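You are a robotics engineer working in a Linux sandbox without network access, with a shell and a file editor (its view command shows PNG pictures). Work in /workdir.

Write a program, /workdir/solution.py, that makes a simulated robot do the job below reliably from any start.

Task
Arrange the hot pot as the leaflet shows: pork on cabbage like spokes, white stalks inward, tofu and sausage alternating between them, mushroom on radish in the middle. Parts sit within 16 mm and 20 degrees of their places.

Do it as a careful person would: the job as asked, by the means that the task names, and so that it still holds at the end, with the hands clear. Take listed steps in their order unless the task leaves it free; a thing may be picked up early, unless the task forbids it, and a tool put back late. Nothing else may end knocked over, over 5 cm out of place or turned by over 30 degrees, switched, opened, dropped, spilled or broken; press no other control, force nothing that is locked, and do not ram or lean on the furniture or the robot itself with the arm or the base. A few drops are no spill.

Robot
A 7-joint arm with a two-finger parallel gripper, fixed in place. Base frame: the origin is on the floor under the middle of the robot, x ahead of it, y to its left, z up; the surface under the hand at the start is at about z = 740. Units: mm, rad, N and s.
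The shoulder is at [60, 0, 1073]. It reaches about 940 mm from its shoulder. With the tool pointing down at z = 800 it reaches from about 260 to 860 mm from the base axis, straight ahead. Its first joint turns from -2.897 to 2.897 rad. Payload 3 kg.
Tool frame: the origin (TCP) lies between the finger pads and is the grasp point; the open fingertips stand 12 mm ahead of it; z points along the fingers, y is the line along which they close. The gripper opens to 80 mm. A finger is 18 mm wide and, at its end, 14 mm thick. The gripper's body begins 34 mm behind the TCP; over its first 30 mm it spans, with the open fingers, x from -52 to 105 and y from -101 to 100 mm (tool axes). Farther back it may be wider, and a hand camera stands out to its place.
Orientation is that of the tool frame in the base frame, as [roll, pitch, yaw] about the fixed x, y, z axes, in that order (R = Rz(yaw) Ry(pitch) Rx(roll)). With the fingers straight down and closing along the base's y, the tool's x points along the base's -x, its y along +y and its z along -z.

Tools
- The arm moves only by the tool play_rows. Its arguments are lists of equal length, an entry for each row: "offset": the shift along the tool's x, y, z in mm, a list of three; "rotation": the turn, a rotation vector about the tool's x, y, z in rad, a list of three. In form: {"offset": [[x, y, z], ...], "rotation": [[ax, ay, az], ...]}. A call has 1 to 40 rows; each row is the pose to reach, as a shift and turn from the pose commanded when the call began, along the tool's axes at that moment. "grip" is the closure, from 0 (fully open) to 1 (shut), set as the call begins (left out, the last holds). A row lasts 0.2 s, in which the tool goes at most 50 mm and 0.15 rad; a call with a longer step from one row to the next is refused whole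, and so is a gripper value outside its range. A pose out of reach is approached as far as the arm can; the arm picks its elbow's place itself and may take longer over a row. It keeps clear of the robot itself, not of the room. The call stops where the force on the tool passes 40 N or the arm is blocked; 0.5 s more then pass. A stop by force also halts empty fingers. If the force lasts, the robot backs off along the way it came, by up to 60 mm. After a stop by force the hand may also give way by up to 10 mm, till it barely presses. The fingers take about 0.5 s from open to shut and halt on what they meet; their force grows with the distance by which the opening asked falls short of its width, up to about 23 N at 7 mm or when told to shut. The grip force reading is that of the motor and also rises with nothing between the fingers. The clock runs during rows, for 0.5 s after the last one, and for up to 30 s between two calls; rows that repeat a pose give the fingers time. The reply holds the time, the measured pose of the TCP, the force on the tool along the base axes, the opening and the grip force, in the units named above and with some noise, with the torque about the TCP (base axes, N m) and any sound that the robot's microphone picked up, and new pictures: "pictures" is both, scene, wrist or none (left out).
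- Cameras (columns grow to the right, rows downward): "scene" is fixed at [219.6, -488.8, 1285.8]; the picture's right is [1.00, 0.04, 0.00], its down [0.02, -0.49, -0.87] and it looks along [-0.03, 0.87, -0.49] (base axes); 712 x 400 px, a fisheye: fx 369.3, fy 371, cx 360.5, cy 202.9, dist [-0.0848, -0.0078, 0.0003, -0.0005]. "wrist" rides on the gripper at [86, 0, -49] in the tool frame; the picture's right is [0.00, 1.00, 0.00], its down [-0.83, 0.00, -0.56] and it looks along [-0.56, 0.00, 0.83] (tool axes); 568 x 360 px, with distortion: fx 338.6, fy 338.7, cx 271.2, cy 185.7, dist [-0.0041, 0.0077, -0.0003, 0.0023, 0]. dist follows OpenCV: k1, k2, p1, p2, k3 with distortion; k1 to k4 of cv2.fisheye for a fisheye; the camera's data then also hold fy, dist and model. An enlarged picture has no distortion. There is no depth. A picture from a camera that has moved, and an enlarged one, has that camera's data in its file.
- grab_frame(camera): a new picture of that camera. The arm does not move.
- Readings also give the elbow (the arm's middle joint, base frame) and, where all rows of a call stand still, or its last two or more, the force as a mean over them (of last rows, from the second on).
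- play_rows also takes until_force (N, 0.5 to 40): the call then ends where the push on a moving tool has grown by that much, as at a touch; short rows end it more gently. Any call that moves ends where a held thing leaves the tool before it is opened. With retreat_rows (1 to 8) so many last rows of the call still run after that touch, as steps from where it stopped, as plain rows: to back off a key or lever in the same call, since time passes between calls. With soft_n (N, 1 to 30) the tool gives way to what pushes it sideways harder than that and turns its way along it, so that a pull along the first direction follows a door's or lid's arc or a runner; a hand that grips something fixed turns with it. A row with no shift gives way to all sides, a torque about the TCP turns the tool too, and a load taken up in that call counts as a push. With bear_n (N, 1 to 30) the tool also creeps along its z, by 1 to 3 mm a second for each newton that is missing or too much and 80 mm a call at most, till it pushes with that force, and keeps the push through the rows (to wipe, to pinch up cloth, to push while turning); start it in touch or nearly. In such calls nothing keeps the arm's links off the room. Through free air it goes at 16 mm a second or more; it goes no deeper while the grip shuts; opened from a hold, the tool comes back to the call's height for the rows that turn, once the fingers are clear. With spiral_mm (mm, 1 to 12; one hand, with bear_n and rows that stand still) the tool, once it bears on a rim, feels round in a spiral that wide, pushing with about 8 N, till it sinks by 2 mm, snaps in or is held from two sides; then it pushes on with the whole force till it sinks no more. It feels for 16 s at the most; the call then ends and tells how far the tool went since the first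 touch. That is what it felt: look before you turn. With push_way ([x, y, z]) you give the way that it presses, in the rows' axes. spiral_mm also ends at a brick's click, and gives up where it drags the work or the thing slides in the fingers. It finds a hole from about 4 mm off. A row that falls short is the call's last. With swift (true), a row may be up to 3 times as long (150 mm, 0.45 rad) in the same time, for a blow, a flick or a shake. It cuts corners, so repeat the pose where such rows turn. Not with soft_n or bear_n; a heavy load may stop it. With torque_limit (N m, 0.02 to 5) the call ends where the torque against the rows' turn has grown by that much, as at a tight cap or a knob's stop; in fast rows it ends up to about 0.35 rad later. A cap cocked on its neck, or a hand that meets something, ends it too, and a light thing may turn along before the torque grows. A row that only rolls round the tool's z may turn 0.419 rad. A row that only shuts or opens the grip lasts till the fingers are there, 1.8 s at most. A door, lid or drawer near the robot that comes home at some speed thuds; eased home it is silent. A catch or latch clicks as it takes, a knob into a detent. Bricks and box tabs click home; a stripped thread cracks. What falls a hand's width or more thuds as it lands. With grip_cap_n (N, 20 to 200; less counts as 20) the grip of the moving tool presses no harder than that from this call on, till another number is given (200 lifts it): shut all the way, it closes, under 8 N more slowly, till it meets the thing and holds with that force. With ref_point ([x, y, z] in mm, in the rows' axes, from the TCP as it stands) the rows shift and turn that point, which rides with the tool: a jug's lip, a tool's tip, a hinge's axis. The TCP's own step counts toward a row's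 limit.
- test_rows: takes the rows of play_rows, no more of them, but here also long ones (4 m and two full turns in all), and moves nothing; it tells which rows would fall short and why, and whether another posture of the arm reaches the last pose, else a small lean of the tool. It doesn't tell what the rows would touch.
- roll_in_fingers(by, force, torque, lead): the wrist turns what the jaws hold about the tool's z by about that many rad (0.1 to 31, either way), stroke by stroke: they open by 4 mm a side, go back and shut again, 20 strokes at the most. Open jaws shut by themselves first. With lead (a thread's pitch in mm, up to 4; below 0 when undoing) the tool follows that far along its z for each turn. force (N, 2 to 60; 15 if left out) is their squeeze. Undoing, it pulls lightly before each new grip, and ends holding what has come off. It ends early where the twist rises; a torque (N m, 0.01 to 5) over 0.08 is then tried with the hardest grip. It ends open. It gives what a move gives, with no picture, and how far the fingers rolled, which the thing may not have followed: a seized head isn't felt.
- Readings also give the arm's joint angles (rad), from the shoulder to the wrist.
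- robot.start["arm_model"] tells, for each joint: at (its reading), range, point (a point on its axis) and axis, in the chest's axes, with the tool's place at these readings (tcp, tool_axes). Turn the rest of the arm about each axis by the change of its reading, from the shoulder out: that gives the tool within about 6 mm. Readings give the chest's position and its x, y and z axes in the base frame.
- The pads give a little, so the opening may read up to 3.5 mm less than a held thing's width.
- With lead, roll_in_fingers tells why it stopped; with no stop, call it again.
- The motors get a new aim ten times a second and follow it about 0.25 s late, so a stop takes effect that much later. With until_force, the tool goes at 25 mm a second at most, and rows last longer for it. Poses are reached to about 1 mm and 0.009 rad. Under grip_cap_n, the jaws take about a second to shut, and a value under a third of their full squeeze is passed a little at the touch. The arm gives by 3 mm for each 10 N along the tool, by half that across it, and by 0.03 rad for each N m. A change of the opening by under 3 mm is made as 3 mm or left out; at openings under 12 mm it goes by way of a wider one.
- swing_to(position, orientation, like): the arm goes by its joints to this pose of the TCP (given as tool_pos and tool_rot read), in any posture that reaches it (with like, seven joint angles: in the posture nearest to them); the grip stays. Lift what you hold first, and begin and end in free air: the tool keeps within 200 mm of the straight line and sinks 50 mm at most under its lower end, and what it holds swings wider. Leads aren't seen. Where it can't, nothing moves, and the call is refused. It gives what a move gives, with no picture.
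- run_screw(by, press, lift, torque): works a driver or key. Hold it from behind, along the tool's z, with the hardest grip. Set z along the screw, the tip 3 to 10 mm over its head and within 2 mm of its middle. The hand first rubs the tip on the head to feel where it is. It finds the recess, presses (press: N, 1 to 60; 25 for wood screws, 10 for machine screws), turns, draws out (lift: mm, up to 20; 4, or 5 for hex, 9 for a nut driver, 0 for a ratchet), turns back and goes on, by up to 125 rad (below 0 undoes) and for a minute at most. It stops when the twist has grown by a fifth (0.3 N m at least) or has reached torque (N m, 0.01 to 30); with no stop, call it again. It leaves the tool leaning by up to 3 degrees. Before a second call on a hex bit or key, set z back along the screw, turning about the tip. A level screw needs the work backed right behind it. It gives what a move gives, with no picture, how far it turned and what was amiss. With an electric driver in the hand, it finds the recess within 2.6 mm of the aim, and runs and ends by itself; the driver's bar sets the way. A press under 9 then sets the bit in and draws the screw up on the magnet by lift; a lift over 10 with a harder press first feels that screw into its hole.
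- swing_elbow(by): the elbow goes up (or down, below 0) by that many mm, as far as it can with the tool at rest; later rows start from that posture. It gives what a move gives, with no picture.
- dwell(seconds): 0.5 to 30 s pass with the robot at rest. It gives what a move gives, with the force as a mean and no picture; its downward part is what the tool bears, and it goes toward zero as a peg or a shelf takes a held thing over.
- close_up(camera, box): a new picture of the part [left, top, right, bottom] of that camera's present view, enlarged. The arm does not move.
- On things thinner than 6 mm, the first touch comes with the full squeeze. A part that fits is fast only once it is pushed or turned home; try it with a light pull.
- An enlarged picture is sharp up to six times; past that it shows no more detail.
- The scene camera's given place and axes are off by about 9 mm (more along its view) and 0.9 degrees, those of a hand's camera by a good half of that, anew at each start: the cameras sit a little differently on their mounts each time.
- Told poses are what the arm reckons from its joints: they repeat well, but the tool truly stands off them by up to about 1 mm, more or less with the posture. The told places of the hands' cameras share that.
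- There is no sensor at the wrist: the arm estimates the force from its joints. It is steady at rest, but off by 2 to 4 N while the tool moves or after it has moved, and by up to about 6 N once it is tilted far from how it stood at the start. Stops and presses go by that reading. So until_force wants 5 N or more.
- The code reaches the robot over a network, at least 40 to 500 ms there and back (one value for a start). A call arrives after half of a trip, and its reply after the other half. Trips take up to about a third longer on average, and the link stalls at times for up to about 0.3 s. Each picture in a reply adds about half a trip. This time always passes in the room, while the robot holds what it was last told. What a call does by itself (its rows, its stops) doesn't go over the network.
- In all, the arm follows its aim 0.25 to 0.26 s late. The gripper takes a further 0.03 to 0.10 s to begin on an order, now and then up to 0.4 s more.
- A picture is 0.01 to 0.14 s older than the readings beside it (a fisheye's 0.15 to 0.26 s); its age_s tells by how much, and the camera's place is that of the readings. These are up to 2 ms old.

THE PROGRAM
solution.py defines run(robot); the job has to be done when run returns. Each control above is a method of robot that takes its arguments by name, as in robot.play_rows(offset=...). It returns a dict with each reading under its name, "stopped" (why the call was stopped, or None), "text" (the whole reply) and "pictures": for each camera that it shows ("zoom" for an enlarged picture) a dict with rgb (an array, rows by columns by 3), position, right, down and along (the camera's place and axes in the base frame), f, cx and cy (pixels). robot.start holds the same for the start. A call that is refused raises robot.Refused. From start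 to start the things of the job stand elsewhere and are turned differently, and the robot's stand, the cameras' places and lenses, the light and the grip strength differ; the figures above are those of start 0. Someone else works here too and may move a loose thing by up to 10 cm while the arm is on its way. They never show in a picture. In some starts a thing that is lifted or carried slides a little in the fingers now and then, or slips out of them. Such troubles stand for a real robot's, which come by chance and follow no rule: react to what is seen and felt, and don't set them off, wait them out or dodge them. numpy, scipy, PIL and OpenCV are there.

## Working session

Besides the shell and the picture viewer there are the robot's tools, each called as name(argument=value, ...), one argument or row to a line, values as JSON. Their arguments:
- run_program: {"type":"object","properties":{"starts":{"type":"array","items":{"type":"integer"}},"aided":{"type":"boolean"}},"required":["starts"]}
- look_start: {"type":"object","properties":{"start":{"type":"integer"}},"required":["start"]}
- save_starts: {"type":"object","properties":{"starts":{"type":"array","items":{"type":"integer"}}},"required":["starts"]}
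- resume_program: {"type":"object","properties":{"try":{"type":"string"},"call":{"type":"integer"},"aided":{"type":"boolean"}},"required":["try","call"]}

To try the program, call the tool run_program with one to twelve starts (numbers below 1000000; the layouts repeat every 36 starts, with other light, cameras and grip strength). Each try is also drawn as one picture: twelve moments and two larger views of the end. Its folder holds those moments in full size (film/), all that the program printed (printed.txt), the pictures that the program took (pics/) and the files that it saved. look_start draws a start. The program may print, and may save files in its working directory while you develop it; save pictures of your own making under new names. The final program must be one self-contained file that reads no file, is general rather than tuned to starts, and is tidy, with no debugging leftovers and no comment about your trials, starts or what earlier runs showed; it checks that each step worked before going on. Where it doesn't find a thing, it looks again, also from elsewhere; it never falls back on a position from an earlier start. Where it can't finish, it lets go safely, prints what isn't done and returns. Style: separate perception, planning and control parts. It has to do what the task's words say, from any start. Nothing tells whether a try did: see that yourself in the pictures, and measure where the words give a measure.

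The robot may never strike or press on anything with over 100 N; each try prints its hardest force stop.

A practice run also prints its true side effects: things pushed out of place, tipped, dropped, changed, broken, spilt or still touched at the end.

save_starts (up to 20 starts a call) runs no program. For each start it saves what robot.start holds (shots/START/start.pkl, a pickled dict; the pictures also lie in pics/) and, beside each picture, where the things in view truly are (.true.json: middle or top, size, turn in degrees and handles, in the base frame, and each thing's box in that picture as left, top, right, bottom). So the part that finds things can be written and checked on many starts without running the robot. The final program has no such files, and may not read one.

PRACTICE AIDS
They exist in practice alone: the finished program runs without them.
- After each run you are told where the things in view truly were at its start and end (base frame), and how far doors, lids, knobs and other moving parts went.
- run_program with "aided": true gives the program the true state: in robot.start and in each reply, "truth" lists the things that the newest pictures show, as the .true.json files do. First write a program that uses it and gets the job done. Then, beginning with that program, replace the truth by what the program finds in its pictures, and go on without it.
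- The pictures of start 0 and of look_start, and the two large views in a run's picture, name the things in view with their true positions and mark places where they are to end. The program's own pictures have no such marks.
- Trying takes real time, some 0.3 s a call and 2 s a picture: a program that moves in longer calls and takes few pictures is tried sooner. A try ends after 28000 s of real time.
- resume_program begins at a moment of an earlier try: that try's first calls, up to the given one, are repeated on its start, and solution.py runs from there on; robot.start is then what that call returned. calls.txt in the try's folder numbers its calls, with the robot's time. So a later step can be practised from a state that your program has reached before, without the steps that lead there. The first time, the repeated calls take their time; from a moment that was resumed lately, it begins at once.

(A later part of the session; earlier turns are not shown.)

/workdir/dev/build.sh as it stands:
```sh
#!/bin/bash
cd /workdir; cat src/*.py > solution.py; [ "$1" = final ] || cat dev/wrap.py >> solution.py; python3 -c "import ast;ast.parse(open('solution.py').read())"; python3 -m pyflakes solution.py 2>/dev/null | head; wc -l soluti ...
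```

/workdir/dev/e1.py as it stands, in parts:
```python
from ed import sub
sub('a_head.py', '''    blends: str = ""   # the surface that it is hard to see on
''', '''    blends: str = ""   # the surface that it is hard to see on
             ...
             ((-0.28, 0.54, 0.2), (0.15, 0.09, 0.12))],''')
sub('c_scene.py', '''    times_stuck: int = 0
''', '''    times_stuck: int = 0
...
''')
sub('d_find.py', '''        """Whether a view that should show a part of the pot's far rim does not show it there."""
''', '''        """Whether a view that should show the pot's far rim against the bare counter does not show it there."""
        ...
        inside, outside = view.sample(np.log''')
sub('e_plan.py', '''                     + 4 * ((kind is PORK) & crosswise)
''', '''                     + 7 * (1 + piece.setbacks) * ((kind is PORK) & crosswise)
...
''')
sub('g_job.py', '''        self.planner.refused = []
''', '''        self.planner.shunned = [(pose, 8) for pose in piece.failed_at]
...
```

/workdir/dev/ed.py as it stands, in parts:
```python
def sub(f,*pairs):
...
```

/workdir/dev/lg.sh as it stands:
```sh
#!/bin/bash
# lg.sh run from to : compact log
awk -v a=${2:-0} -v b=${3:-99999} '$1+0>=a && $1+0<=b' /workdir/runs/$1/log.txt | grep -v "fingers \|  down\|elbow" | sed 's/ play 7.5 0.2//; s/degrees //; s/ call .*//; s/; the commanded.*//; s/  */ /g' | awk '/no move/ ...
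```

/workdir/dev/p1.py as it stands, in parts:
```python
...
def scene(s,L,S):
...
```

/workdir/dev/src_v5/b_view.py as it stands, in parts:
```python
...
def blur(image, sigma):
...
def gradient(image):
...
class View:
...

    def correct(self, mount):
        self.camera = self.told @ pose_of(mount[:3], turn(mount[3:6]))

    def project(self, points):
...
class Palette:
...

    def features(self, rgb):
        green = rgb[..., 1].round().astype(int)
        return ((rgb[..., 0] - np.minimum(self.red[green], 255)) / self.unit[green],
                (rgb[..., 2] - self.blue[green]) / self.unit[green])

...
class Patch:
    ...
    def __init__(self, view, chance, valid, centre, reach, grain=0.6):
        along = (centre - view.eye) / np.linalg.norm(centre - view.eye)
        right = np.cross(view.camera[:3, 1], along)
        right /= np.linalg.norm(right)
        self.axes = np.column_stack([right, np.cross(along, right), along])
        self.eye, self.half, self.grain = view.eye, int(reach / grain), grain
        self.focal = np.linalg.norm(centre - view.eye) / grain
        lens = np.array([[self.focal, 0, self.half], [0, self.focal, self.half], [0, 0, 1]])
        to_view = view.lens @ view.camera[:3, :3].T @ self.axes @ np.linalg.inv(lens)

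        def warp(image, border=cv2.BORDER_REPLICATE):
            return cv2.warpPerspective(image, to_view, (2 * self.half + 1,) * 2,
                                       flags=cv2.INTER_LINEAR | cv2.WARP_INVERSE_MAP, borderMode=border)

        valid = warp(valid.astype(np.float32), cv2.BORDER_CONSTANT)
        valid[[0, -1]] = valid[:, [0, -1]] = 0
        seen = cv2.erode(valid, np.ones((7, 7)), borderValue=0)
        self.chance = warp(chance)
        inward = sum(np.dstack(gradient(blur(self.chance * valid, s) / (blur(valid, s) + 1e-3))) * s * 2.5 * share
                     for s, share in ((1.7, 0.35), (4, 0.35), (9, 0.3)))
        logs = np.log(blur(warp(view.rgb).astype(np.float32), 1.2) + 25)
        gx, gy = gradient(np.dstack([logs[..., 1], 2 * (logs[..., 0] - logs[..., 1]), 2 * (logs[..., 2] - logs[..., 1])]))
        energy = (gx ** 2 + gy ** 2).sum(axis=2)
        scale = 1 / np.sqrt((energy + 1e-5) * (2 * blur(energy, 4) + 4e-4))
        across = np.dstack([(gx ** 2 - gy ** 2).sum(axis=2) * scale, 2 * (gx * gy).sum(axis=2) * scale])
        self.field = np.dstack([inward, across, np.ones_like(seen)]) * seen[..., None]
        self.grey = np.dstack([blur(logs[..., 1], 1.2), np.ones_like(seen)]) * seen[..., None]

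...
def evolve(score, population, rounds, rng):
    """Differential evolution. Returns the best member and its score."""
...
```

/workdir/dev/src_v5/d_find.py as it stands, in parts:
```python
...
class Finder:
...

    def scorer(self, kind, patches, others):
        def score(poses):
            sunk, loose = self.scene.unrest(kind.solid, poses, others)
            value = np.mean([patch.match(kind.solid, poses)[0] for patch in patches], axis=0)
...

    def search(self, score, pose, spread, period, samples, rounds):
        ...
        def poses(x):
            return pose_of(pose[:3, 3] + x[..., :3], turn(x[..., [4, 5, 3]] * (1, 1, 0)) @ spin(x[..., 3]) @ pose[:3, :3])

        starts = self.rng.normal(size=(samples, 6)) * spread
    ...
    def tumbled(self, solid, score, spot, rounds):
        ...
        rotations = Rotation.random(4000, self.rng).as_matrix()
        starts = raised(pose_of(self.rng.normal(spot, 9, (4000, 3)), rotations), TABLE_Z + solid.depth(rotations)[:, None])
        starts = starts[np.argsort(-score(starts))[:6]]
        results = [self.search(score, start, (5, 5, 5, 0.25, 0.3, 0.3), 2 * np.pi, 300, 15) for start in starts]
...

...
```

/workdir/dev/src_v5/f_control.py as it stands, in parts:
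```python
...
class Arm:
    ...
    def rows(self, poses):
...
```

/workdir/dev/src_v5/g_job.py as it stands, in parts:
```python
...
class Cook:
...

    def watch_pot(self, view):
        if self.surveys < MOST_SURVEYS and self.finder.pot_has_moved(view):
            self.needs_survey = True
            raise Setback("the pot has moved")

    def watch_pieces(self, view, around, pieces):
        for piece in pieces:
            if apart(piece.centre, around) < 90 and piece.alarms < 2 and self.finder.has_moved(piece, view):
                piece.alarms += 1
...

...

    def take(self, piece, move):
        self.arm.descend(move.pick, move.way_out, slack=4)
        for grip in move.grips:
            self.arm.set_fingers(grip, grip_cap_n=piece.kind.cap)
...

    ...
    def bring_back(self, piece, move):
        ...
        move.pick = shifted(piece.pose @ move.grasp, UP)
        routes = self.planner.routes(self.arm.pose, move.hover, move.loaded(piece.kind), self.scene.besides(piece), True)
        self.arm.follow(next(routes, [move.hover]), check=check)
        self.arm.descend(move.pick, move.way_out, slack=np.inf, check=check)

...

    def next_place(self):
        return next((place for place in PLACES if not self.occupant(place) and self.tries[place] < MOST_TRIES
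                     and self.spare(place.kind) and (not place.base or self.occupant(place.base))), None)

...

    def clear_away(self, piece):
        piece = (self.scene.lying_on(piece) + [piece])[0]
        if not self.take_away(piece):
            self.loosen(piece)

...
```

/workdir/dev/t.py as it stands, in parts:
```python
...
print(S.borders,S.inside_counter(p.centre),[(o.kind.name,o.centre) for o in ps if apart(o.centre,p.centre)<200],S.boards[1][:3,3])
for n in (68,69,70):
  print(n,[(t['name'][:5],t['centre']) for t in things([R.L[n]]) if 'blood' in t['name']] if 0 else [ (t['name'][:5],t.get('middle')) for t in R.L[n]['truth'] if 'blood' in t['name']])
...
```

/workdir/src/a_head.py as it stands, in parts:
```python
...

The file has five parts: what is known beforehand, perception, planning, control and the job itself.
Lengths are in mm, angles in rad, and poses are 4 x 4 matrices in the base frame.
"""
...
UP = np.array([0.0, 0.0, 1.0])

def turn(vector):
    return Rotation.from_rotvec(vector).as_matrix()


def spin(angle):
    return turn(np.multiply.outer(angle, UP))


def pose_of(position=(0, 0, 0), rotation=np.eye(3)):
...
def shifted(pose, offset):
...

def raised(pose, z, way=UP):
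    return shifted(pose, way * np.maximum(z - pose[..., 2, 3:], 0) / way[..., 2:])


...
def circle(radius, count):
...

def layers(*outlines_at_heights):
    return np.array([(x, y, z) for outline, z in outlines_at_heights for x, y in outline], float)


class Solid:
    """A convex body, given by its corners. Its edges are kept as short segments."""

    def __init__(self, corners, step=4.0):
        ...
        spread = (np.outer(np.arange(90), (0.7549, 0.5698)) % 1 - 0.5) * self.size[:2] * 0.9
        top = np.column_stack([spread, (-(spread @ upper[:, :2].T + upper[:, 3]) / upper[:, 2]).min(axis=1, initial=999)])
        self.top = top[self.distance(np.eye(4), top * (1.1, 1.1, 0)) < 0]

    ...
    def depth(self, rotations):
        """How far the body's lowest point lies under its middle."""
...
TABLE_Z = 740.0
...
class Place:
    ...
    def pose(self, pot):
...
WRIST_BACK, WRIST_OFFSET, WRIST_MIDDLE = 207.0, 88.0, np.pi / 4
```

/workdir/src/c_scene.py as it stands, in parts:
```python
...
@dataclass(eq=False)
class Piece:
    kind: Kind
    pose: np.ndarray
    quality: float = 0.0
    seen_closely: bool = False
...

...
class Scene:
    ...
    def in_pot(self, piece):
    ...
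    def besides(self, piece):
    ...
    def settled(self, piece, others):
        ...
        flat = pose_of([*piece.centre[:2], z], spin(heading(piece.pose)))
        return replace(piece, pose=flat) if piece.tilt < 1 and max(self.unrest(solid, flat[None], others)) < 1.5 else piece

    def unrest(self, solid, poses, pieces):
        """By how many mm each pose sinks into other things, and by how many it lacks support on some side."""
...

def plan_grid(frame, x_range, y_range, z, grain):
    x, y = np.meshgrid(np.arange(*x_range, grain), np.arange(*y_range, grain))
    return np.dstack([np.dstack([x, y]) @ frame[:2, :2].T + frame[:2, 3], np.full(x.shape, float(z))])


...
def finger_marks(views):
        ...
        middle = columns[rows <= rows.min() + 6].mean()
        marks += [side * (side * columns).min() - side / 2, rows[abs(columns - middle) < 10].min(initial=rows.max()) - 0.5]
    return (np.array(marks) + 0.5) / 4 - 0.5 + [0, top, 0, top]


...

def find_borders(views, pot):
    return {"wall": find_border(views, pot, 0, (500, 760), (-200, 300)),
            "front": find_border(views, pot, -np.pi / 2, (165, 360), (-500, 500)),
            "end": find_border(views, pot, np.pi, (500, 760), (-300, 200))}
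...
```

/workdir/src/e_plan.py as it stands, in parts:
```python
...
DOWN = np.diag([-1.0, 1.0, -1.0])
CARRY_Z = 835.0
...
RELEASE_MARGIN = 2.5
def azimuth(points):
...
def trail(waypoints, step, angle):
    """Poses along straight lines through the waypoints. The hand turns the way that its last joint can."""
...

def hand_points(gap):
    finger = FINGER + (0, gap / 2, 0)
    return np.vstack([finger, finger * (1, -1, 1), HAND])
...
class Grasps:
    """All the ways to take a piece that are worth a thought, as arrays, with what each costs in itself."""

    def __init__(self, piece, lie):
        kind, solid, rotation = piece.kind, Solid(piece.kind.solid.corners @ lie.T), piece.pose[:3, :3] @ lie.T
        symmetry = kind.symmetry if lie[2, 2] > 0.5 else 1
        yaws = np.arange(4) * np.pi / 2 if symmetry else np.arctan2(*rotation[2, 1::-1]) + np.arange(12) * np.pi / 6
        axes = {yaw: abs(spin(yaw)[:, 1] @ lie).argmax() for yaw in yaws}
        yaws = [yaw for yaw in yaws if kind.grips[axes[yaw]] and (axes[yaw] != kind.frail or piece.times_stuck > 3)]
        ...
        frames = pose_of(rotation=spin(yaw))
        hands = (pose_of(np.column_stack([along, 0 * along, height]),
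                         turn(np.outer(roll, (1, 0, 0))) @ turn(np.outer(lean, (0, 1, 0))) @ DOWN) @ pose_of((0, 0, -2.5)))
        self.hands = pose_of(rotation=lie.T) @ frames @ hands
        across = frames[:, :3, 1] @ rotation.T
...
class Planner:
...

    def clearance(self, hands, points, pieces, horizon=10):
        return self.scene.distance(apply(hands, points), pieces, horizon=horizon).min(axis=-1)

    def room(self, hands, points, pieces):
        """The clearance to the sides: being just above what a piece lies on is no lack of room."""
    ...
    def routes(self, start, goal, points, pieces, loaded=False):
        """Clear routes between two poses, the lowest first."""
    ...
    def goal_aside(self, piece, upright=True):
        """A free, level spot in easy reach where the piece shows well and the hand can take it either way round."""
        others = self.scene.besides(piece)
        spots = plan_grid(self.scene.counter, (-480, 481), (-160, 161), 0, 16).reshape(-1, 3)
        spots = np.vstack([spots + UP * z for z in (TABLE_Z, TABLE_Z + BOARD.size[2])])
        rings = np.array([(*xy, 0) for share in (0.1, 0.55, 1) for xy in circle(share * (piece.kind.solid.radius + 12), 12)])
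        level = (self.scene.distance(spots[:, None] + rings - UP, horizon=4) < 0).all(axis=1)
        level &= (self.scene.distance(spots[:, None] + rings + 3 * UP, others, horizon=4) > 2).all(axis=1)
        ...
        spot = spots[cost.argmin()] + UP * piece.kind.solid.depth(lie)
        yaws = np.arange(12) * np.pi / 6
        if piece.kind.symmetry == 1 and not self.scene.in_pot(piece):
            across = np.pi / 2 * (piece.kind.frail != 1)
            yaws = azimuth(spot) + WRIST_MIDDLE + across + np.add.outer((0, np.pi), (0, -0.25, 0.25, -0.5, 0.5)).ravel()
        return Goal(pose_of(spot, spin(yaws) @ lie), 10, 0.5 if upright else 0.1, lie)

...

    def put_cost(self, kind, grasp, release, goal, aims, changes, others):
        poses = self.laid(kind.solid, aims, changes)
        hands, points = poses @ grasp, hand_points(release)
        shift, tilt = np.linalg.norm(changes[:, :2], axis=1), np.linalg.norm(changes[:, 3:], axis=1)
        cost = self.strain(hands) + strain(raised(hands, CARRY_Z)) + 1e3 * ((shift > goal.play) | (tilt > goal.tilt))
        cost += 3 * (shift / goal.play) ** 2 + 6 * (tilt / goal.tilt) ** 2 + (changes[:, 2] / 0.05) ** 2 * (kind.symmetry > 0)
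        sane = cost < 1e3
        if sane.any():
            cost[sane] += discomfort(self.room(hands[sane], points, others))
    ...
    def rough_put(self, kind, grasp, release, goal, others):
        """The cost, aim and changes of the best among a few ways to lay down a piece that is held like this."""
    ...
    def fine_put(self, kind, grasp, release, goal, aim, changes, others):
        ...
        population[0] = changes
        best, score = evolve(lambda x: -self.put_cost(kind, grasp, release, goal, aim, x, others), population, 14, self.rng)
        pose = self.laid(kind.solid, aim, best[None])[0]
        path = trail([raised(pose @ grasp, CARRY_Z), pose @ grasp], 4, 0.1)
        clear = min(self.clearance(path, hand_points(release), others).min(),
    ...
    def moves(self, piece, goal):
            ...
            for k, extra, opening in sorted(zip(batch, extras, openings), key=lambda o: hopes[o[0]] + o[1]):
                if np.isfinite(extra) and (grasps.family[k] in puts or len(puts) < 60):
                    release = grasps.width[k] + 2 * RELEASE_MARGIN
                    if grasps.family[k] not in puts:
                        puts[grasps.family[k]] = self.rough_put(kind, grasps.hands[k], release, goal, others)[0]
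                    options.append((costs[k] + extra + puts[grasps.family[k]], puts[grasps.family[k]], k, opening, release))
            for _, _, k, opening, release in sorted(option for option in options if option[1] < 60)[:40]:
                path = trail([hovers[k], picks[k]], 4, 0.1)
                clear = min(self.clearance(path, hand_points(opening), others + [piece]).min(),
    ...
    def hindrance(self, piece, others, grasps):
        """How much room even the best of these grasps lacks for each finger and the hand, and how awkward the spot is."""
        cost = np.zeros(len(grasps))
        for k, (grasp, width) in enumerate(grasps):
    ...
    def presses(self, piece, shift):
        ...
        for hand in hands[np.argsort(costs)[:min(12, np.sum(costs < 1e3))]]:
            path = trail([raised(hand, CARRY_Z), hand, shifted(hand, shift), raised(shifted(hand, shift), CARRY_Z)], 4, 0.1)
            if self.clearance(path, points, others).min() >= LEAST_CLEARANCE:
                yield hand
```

```bash
cd /workdir/dev && python3 - <<'EOF'
from ed import sub
sub('a_head.py',
'''The file has five parts: what is known beforehand, perception, planning, control and the job itself.
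''','''The parts of this file are: geometry, what is known beforehand, perception, planning, control and the job itself.
''',
'''        top = np.column_stack([spread, (-(spread @ upper[:, :2].T + upper[:, 3]) / upper[:, 2]).min(axis=1, initial=999)])
''','''        heights = -(spread @ upper[:, :2].T + upper[:, 3]) / upper[:, 2]
        top = np.column_stack([spread, heights.min(axis=1, initial=999)])
''',
'''    """A convex body, given by its corners. Its edges are kept as short segments."""
''','''    """A convex body, given by its corners. It keeps its edges as short segments, and points spread over its top."""
''',
'''def turn(vector):
''','''def turn(vector):
    """The rotation about a vector, by its length."""
''',
'''def spin(angle):
''','''def spin(angle):
    """The rotation about the vertical."""
''',
'''def raised(pose, z, way=UP):
''','''def raised(pose, z, way=UP):
    """A pose moved along a way until it is at least at a height."""
''',
'''def layers(*outlines_at_heights):
''','''def layers(*outlines_at_heights):
    """The points of flat outlines, each given with its height."""
''')
sub('b_view.py',
'''        gx, gy = gradient(np.dstack([logs[..., 1], 2 * (logs[..., 0] - logs[..., 1]), 2 * (logs[..., 2] - logs[..., 1])]))
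''','''        red, green, blue = np.moveaxis(logs, -1, 0)
        gx, gy = gradient(np.dstack([green, 2 * (red - green), 2 * (blue - green)]))
''',
'''blur(logs[..., 1], 1.2), np.ones_like(seen)]''','''blur(np.ascontiguousarray(green), 1.2), np.ones_like(seen)]''',
'''    def correct(self, mount):
''','''    def correct(self, mount):
        """Takes into account by what shift and turn the camera is off its told place."""
''',
'''    def features(self, rgb):
''','''    def features(self, rgb):
        """How much redder and bluer these colours are than wood of the same brightness."""
''')
sub('c_scene.py',
'''        return replace(piece, pose=flat) if piece.tilt < 1 and max(self.unrest(solid, flat[None], others)) < 1.5 else piece
''','''        rests = piece.tilt < 1 and max(self.unrest(solid, flat[None], others)) < 1.5
        return replace(piece, pose=flat) if rests else piece
''',
'''        marks += [side * (side * columns).min() - side / 2, rows[abs(columns - middle) < 10].min(initial=rows.max()) - 0.5]
''','''        tip = rows[abs(columns - middle) < 10].min(initial=rows.max())
        marks += [side * (side * columns).min() - side / 2, tip - 0.5]
''',
'''class Piece:
    kind: Kind
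''','''class Piece:
    """A piece of food: where it is believed to be, how well that is borne out, and what was tried with it."""
    kind: Kind
''',
'''def plan_grid(frame, x_range, y_range, z, grain):
''','''def plan_grid(frame, x_range, y_range, z, grain):
    """A level grid of points at a height, along the axes of a frame."""
''',
'''def find_borders(views, pot):
''','''def find_borders(views, pot):
    """The counter's borders, each as its outward normal and its offset along it."""
''')
sub('d_find.py',
'''            return pose_of(pose[:3, 3] + x[..., :3], turn(x[..., [4, 5, 3]] * (1, 1, 0)) @ spin(x[..., 3]) @ pose[:3, :3])
''','''            tilts = turn(x[..., [4, 5, 3]] * (1, 1, 0))
            return pose_of(pose[:3, 3] + x[..., :3], tilts @ spin(x[..., 3]) @ pose[:3, :3])
''',
'''        starts = raised(pose_of(self.rng.normal(spot, 9, (4000, 3)), rotations), TABLE_Z + solid.depth(rotations)[:, None])
''','''        starts = pose_of(self.rng.normal(spot, 9, (4000, 3)), rotations)
        starts = raised(starts, TABLE_Z + solid.depth(rotations)[:, None])
''',
'''    def scorer(self, kind, patches, others):
''','''    def scorer(self, kind, patches, others):
        """A function that rates poses by their outline, by the views' accord on the top and by how they rest."""
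''')
sub('e_plan.py',
'''        yaws = np.arange(4) * np.pi / 2 if symmetry else np.arctan2(*rotation[2, 1::-1]) + np.arange(12) * np.pi / 6
''','''        count = 4 if symmetry else 24 if piece.setbacks else 12
        yaws = np.arange(count) * 2 * np.pi / count + (0 if symmetry else np.arctan2(*rotation[2, 1::-1]))
''',
'''        hands = (pose_of(np.column_stack([along, 0 * along, height]),
                         turn(np.outer(roll, (1, 0, 0))) @ turn(np.outer(lean, (0, 1, 0))) @ DOWN) @ pose_of((0, 0, -2.5)))
''','''        leaning = turn(np.outer(roll, (1, 0, 0))) @ turn(np.outer(lean, (0, 1, 0))) @ DOWN
        hands = pose_of(np.column_stack([along, 0 * along, height]), leaning) @ pose_of((0, 0, -2.5))
''',
'''    """All the ways to take a piece that are worth a thought, as arrays, with what each costs in itself."""
''','''    """All the ways to take a piece that are worth a thought, as arrays, with what each costs in itself.

    A grasp costs more the less of the pads it uses, and the more it is off the middle, rolled or leaning.
    Grasps that differ only by the piece's symmetry are of one family."""
''',
'''        rings = np.array([(*xy, 0) for share in (0.1, 0.55, 1) for xy in circle(share * (piece.kind.solid.radius + 12), 12)])
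''','''        rings = layers(*[(circle(share * (piece.kind.solid.radius + 12), 12), 0) for share in (0.1, 0.55, 1)])
''',
'''        yaws = np.arange(12) * np.pi / 6
        if piece.kind.symmetry == 1 and not self.scene.in_pot(piece):
            across = np.pi / 2 * (piece.kind.frail != 1)
            yaws = azimuth(spot) + WRIST_MIDDLE + across + np.add.outer((0, np.pi), (0, -0.25, 0.25, -0.5, 0.5)).ravel()
''','''        choosy = piece.kind.symmetry == 1 and not self.scene.in_pot(piece)
        yaws = handy_headings(piece.kind, spot) if choosy else np.arange(12) * np.pi / 6
''',
'''def hand_points(gap):
''','''def handy_headings(kind, spot):
    """The headings of a long piece at which the last joint lets the hand take it either way round."""
    middle = azimuth(spot) + WRIST_MIDDLE + (0 if kind.grips[0] else np.pi / 2)
    return middle + np.add.outer((0, np.pi), (0, -0.25, 0.25, -0.5, 0.5)).ravel()


def hand_points(gap):
''',
'''        """A free, level spot in easy reach where the piece shows well and the hand can take it either way round."""
''','''        """A free, level spot within easy reach where the piece shows well."""
''',
'''        cost += 3 * (shift / goal.play) ** 2 + 6 * (tilt / goal.tilt) ** 2 + (changes[:, 2] / 0.05) ** 2 * (kind.symmetry > 0)
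''','''        cost += 3 * (shift / goal.play) ** 2 + 6 * (tilt / goal.tilt) ** 2
        cost += (changes[:, 2] / 0.05) ** 2 * (kind.symmetry > 0)
''',
'''    def put_cost(self, kind, grasp, release, goal, aims, changes, others):
''','''    def put_cost(self, kind, grasp, release, goal, aims, changes, others):
        """What it costs to lay a piece down at changed aims: in strain, in accuracy and in room."""
''',
'''        best, score = evolve(lambda x: -self.put_cost(kind, grasp, release, goal, aim, x, others), population, 14, self.rng)
''','''        best, score = evolve(lambda x: -self.put_cost(kind, grasp, release, goal, aim, x, others),
                             population, 14, self.rng)
''',
'''                if np.isfinite(extra) and (grasps.family[k] in puts or len(puts) < 60):
                    release = grasps.width[k] + 2 * RELEASE_MARGIN
                    if grasps.family[k] not in puts:
                        puts[grasps.family[k]] = self.rough_put(kind, grasps.hands[k], release, goal, others)[0]
                    options.append((costs[k] + extra + puts[grasps.family[k]], puts[grasps.family[k]], k, opening, release))
            for _, _, k, opening, release in sorted(option for option in options if option[1] < 60)[:40]:
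''','''                family, release = grasps.family[k], grasps.width[k] + 2 * RELEASE_MARGIN
                if np.isfinite(extra) and family not in puts and len(puts) < 60:
                    puts[family] = self.rough_put(kind, grasps.hands[k], release, goal, others)[0]
                if np.isfinite(extra) and puts.get(family, np.inf) < 60:
                    options.append((costs[k] + extra + puts[family], k, opening, release))
            for _, k, opening, release in sorted(options)[:40]:
''',
'''        """How much room even the best of these grasps lacks for each finger and the hand, and how awkward the spot is."""
''','''        """How much room the best of these grasps lacks for each finger and the hand, and how awkward the spot is."""
''',
'''            path = trail([raised(hand, CARRY_Z), hand, shifted(hand, shift), raised(shifted(hand, shift), CARRY_Z)], 4, 0.1)
''','''            end = shifted(hand, shift)
            path = trail([raised(hand, CARRY_Z), hand, end, raised(end, CARRY_Z)], 4, 0.1)
''',
'''    def clearance(self, hands, points, pieces, horizon=10):
''','''    def clearance(self, hands, points, pieces, horizon=10):
        """For each pose of the hand, how near these points of it come to anything."""
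''')
sub('g_job.py',
'''        routes = self.planner.routes(self.arm.pose, move.hover, move.loaded(piece.kind), self.scene.besides(piece), True)
''','''        routes = self.planner.routes(self.arm.pose, move.hover, move.loaded(piece.kind), self.scene.besides(piece),
                                     loaded=True)
''',
'''    def take(self, piece, move):
''','''    def take(self, piece, move):
        """Comes down around a piece and closes the fingers until they feel it."""
''',
'''    def watch_pieces(self, view, around, pieces):
''','''    def watch_pieces(self, view, around, pieces):
        """Breaks off the step if a piece near a point is no longer where it was."""
''',
'''    def watch_pot(self, view):
''','''    def watch_pot(self, view):
        """Breaks off the step if the pot is no longer where it was."""
''',
'''    def clear_away(self, piece):
''','''    def clear_away(self, piece):
        """Works at getting a piece out of the way, beginning with what lies on it."""
''',
'''    def next_place(self):
''','''    def next_place(self):
        """The first place in the leaflet's order that is still empty and can be worked at, or None."""
''')
EOF
cd /workdir; awk 'length>120{print FILENAME":"FNR": "length}' src/*.py; export OMP_NUM_THREADS=1 OPENBLAS_NUM_THREADS=1; python3 dev/pl3.py "034_*" | cut -c1-110 | head -8; sed -i 's/^for n in (68,69,70):/p.setbacks=1\nfor n in ():/' dev/t.py; python3 dev/t.py | tail -16
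```

```text
51 873 @60 t24 r481 | g[-0. -4. 9.] tips[3. 3.] op77 lean 24/0 tilt 0 tw 2.6/0.4 | 1s
51 916 @300 t19 r653 | g[0.5 4. 6.4] tips[-5.7 7.2] op77 lean 9/4 tilt 8 tw 0.0/1.5 | own[25. 43.]t0 own[ 8. 1
51 968 @0 t25 r851 | none | none | own[-26. -15.]t0 own[-13. -7.]t0 1s
51 1022 @0 t0 r846 | g[ 0. 5.2 11.4] tips[7. 7.] op77 lean 30/20 tilt 11 tw -0.1/2.5 | own[-50. 0.]t0 own[-43.
54 1187 @0 t23 r578 | g[-0.7 -2. 4.9] tips[-9.2 7.9] op77 lean 8/5 tilt 11 tw 0.0/-0.6 | own[-13. -7.]t0 own[ 
72 1213 @0 t0 r674 | g[0. 2. 9.] tips[3. 3.] op77 lean 0/1 tilt 1 tw 0.2/2.6 | 1s
73 1075 @0 t24 r658 | none | none | own[-13. -7.]t0 own[ 8. 13.]t0 1s
74 886 @180 t0 r575 | none | none | own[ 25. -43.]t0 own[ 43. -25.]t0 2s
1600 [6.43 6.47 6.62 6.65 6.68]
1
6.4 inf [-24.87 -16.78   0.  ] -0.9 -5.9 [104.17 -24.   -50.  ] [ 528.22 -556.17  746.11]
6.5 inf [-19.67 -22.65   0.  ] -0.6 -5.9 [104.17 -24.   -50.  ] [ 508.83 -581.7   746.11]
6.6 inf [-24.87 -16.78   0.  ] -0.9 -6.0 [  9.  -30.5   8. ] [ 585.17 -652.15  745.96]
6.7 inf [-19.67 -22.65   0.  ] -0.6 -6.0 [  9.  -35.5   8. ] [ 585.4  -663.45  745.96]
6.7 inf [-24.87 -16.78   0.  ] -0.9 -5.9 [104.17 -24.   -50.  ] [ 530.46 -559.48  746.11]
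6.8 inf [-19.67 -22.65   0.  ] -0.6 -5.9 [104.17 -24.   -50.  ] [ 511.85 -584.32  746.11]
6.8 inf [-24.87 -16.78   0.  ] -0.9 -6.0 [  9.  -35.5   8. ] [ 583.26 -658.26  745.96]
6.9 inf [-19.67 -22.65   0.  ] -0.6 -5.7 [110. -24. -50.] [ 508.04 -581.01  745.69]
7.0 inf [-24.87 -16.78   0.  ] -0.9 -5.0 [  8.   -29.83  12.  ] [ 587.33 -654.15  745.  ]
7.0 inf [-19.67 -22.65   0.  ] -0.6 -4.3 [110. -24. -50.] [ 505.02 -578.39  747.69]
7.1 inf [-24.87 -16.78   0.  ] -0.9 -5.0 [  8.  -34.5  12. ] [ 585.7  -660.08  745.  ]
7.2 inf [-19.67 -22.65   0.  ] -0.6 -4.3 [110. -24. -50.] [ 508.04 -581.01  747.69]
1 [True] [ 398.33 -331.95  756.  ]
1 [True] [ 530.28 -513.57  762.  ]
```

```bash
cd /workdir && W=150 dev/lg.sh 035_start109 900 1500 | grep -v "^ *[0-9.]* FILL" | tail -42; python3 dev/pk.py "035_*" por 1 | awk '{t=substr($3,2)+0; if(t>8) print}' | cut -c1-120
```

```text
 995.2 LOOSEN por(725,4,756 y-42 t19 q0.69) 1
1017.0 drag [-15. 0. 0.] [-15. 0. 0.] [-13.7 -0.2 -4.8] F [1.0, -0.6, 4.4]
1018.6 DRAW True por(725,4,756 y-42 t19 q0.69) [-15. 0. 0.]
1024.8 look [135, 136] *por(715,1,759 y-42 t28 q0.70)d6
1033.5 look [137, 138] *por(714,0,758 y-41 t23 q0.68)d1
   nomove x2
1033.5 LOOSEN por(714,0,758 y-41 t23 q0.68) 2
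1056.7 drag [-15. 0. 0.] [-15. 0. 0.] [-14.1 0.1 -7.7] F [1.3, -0.1, 4.4]
1058.3 DRAW True por(714,0,758 y-41 t23 q0.68) [-15. 0. 0.]
1064.2 look [139, 140] *por(709,-6,758 y-41 t22 q0.67)d12
1073.0 look [141, 142] *por(709,-6,758 y-40 t23 q0.69)d0
   nomove x2
1073.0 LOOSEN por(709,-6,758 y-40 t23 q0.69) 3
1096.6 drag [-15. 0. 0.] [-15. 0. 0.] [-14.6 0.4 -6.8] F [0.4, -0.8, 1.9]
1098.0 DRAW True por(709,-6,758 y-40 t23 q0.69) [-15. 0. 0.]
1103.9 look [143, 144] *por(698,-8,758 y-40 t0 q0.72)d4
1103.9 SEARCH ['pork']
1120.7 look [145, 146]
1148.0 look [147, 148] ~tof(353,290,766 y135 t52 q0.80)d9
1172.2 look [149, 150]
1189.4 look [151, 152]
1200.6 look [153, 154]
1216.0 look [155, 156]
1231.3 look [157, 158]
1253.9 look [159, 160]
1274.6 look [161, 162]
1288.5 look [163, 164]
1288.5 test_rows no: row 5, 6, 7 (row 5: joint 1 at its end (1 is at the shoulder); short by 28.0 mm and 0.035 rad; another posture of the arm reaches
1288.5 test_rows no: row 6, 7 (row 6: joint 1 at its end (1 is at the shoulder); short by 111.0 mm and 0.157 rad; another posture of the arm reaches t
1288.5 test_rows no: row 5, 6, 7 (row 5: joint 1 at its end (1 is at the shoulder); short by 47.0 mm and 0.087 rad; another posture of the arm reaches
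1288.5 test_rows no: row 6, 7 (row 6: joint 1 at its end (1 is at the shoulder); short by 120.0 mm and 0.227 rad; another posture of the arm reaches t
1288.5 test_rows no: row 5, 6, 7 (row 5: joint 1 at its end (1 is at the shoulder); short by 15.0 mm and 0.017 rad; another posture of the arm reaches
1288.5 test_rows no: row 6, 7 (row 6: joint 1 at its end (1 is at the shoulder); short by 106.0 mm and 0.122 rad; another posture of the arm reaches t
1288.5 test_rows no: row 5, 6, 7 (row 5: joint 1 at its end (1 is at the shoulder); short by 70.0 mm and 0.157 rad; another posture of the arm reaches
1304.6 look [165, 166]
1371.6 bearings [ 1.7 -0.1 -5.5] [ 0.4 0.7 -0. ] [421.1 356.7] -45.2 cab(360,420,754 y134 t0 q0.99) cab(399,274,754 y-105 t0 q0.95) cab(506,379,754 y1
1387.8 look [178, 179] *tof(351,288,758 y45 t0 q0.82)d9
1396.7 look [180, 181] *por(698,-8,758 y-41 t0 q0.79)d1
1396.7 move g [0. 0. 9.] op 77 lean 0/1 tw 0.1/-0.6 to [480.8 297.6 769.3] r 638
1428.1 look [184, 185] *por(481,298,768 y-45 t0 q0.79)d2
1438.4 look [186, 187]
1446.2 END cpu 354 cab(360,420,754 y134 t0 q0.99) cab(399,274,754 y-105 t0 q0.95) cab(506,379,754 y14 t0 q1.02) cab(483,298,754 y-44 t0 q0.91) cab(337
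start109 896.0 t35 [0. 3.2 7.4] 5/23 57.0>57.7:1.6
start110 992.6 t21 [ 0.3 -0. 9. ] 13/4 57.0>57.5:1.3
start111 1050.4 t20 [ 0. 4.6 10.7] 12/14 57.0>57.2:1.2 H 129 [-3.3 -0.1 3.1] 1.3
start112 892.4 t25 [0. 2.6 9.4] 10/13 57.0>57.4:0.9
start112 931.9 t31 [-0. -4.6 9.4] 16/13 57.0>57.4:1.3 H 131 [-0.9 -0.4 -6. ] 1.1
start115 1133.8 t26 [0. 2.6 9.4] 13/13 57.0>57.2:1.2
start117 957.2 t27 [ 0. 4.6 10.7] 17/14 57.0>57.4:2.2 !
start117 1023.6 t16 [-0. -4. 9.] 16/0 57.0>57.8:1.8
start118 988.6 t36 [0. 4.6 9.4] 21/13 57.0>57.4:0.7
start118 1030.4 t25 [-0. -4.6 9.4] 13/13 57.0>57.4:1.3
start119 891.7 t20 [ 0.3 -0. 9. ] 12/4 57.0>57.4:1.5
start119 1038.0 t20 [0. 2. 9.] 20/1 57.0>57.4:1.4
start123 980.6 t35 [-0. -2. 9.] 35/1 57.0>57.8:1.4
start123 1031.7 t17 [0.3 2. 7.7] 9/3 57.0>57.8:1.6
start124 1609.4 t22 [-0. -5.2 10.1] 10/27 57.0>57.4:0.9 ! H 197 None 0.1 SB: has slipped out
start126 979.4 t23 [-0.7 -4. 4.9] 8/5 ! 57.0>57.1:1.6
```

```bash
cd /workdir && dev/build.sh
```

```text
2101 solution.py
```

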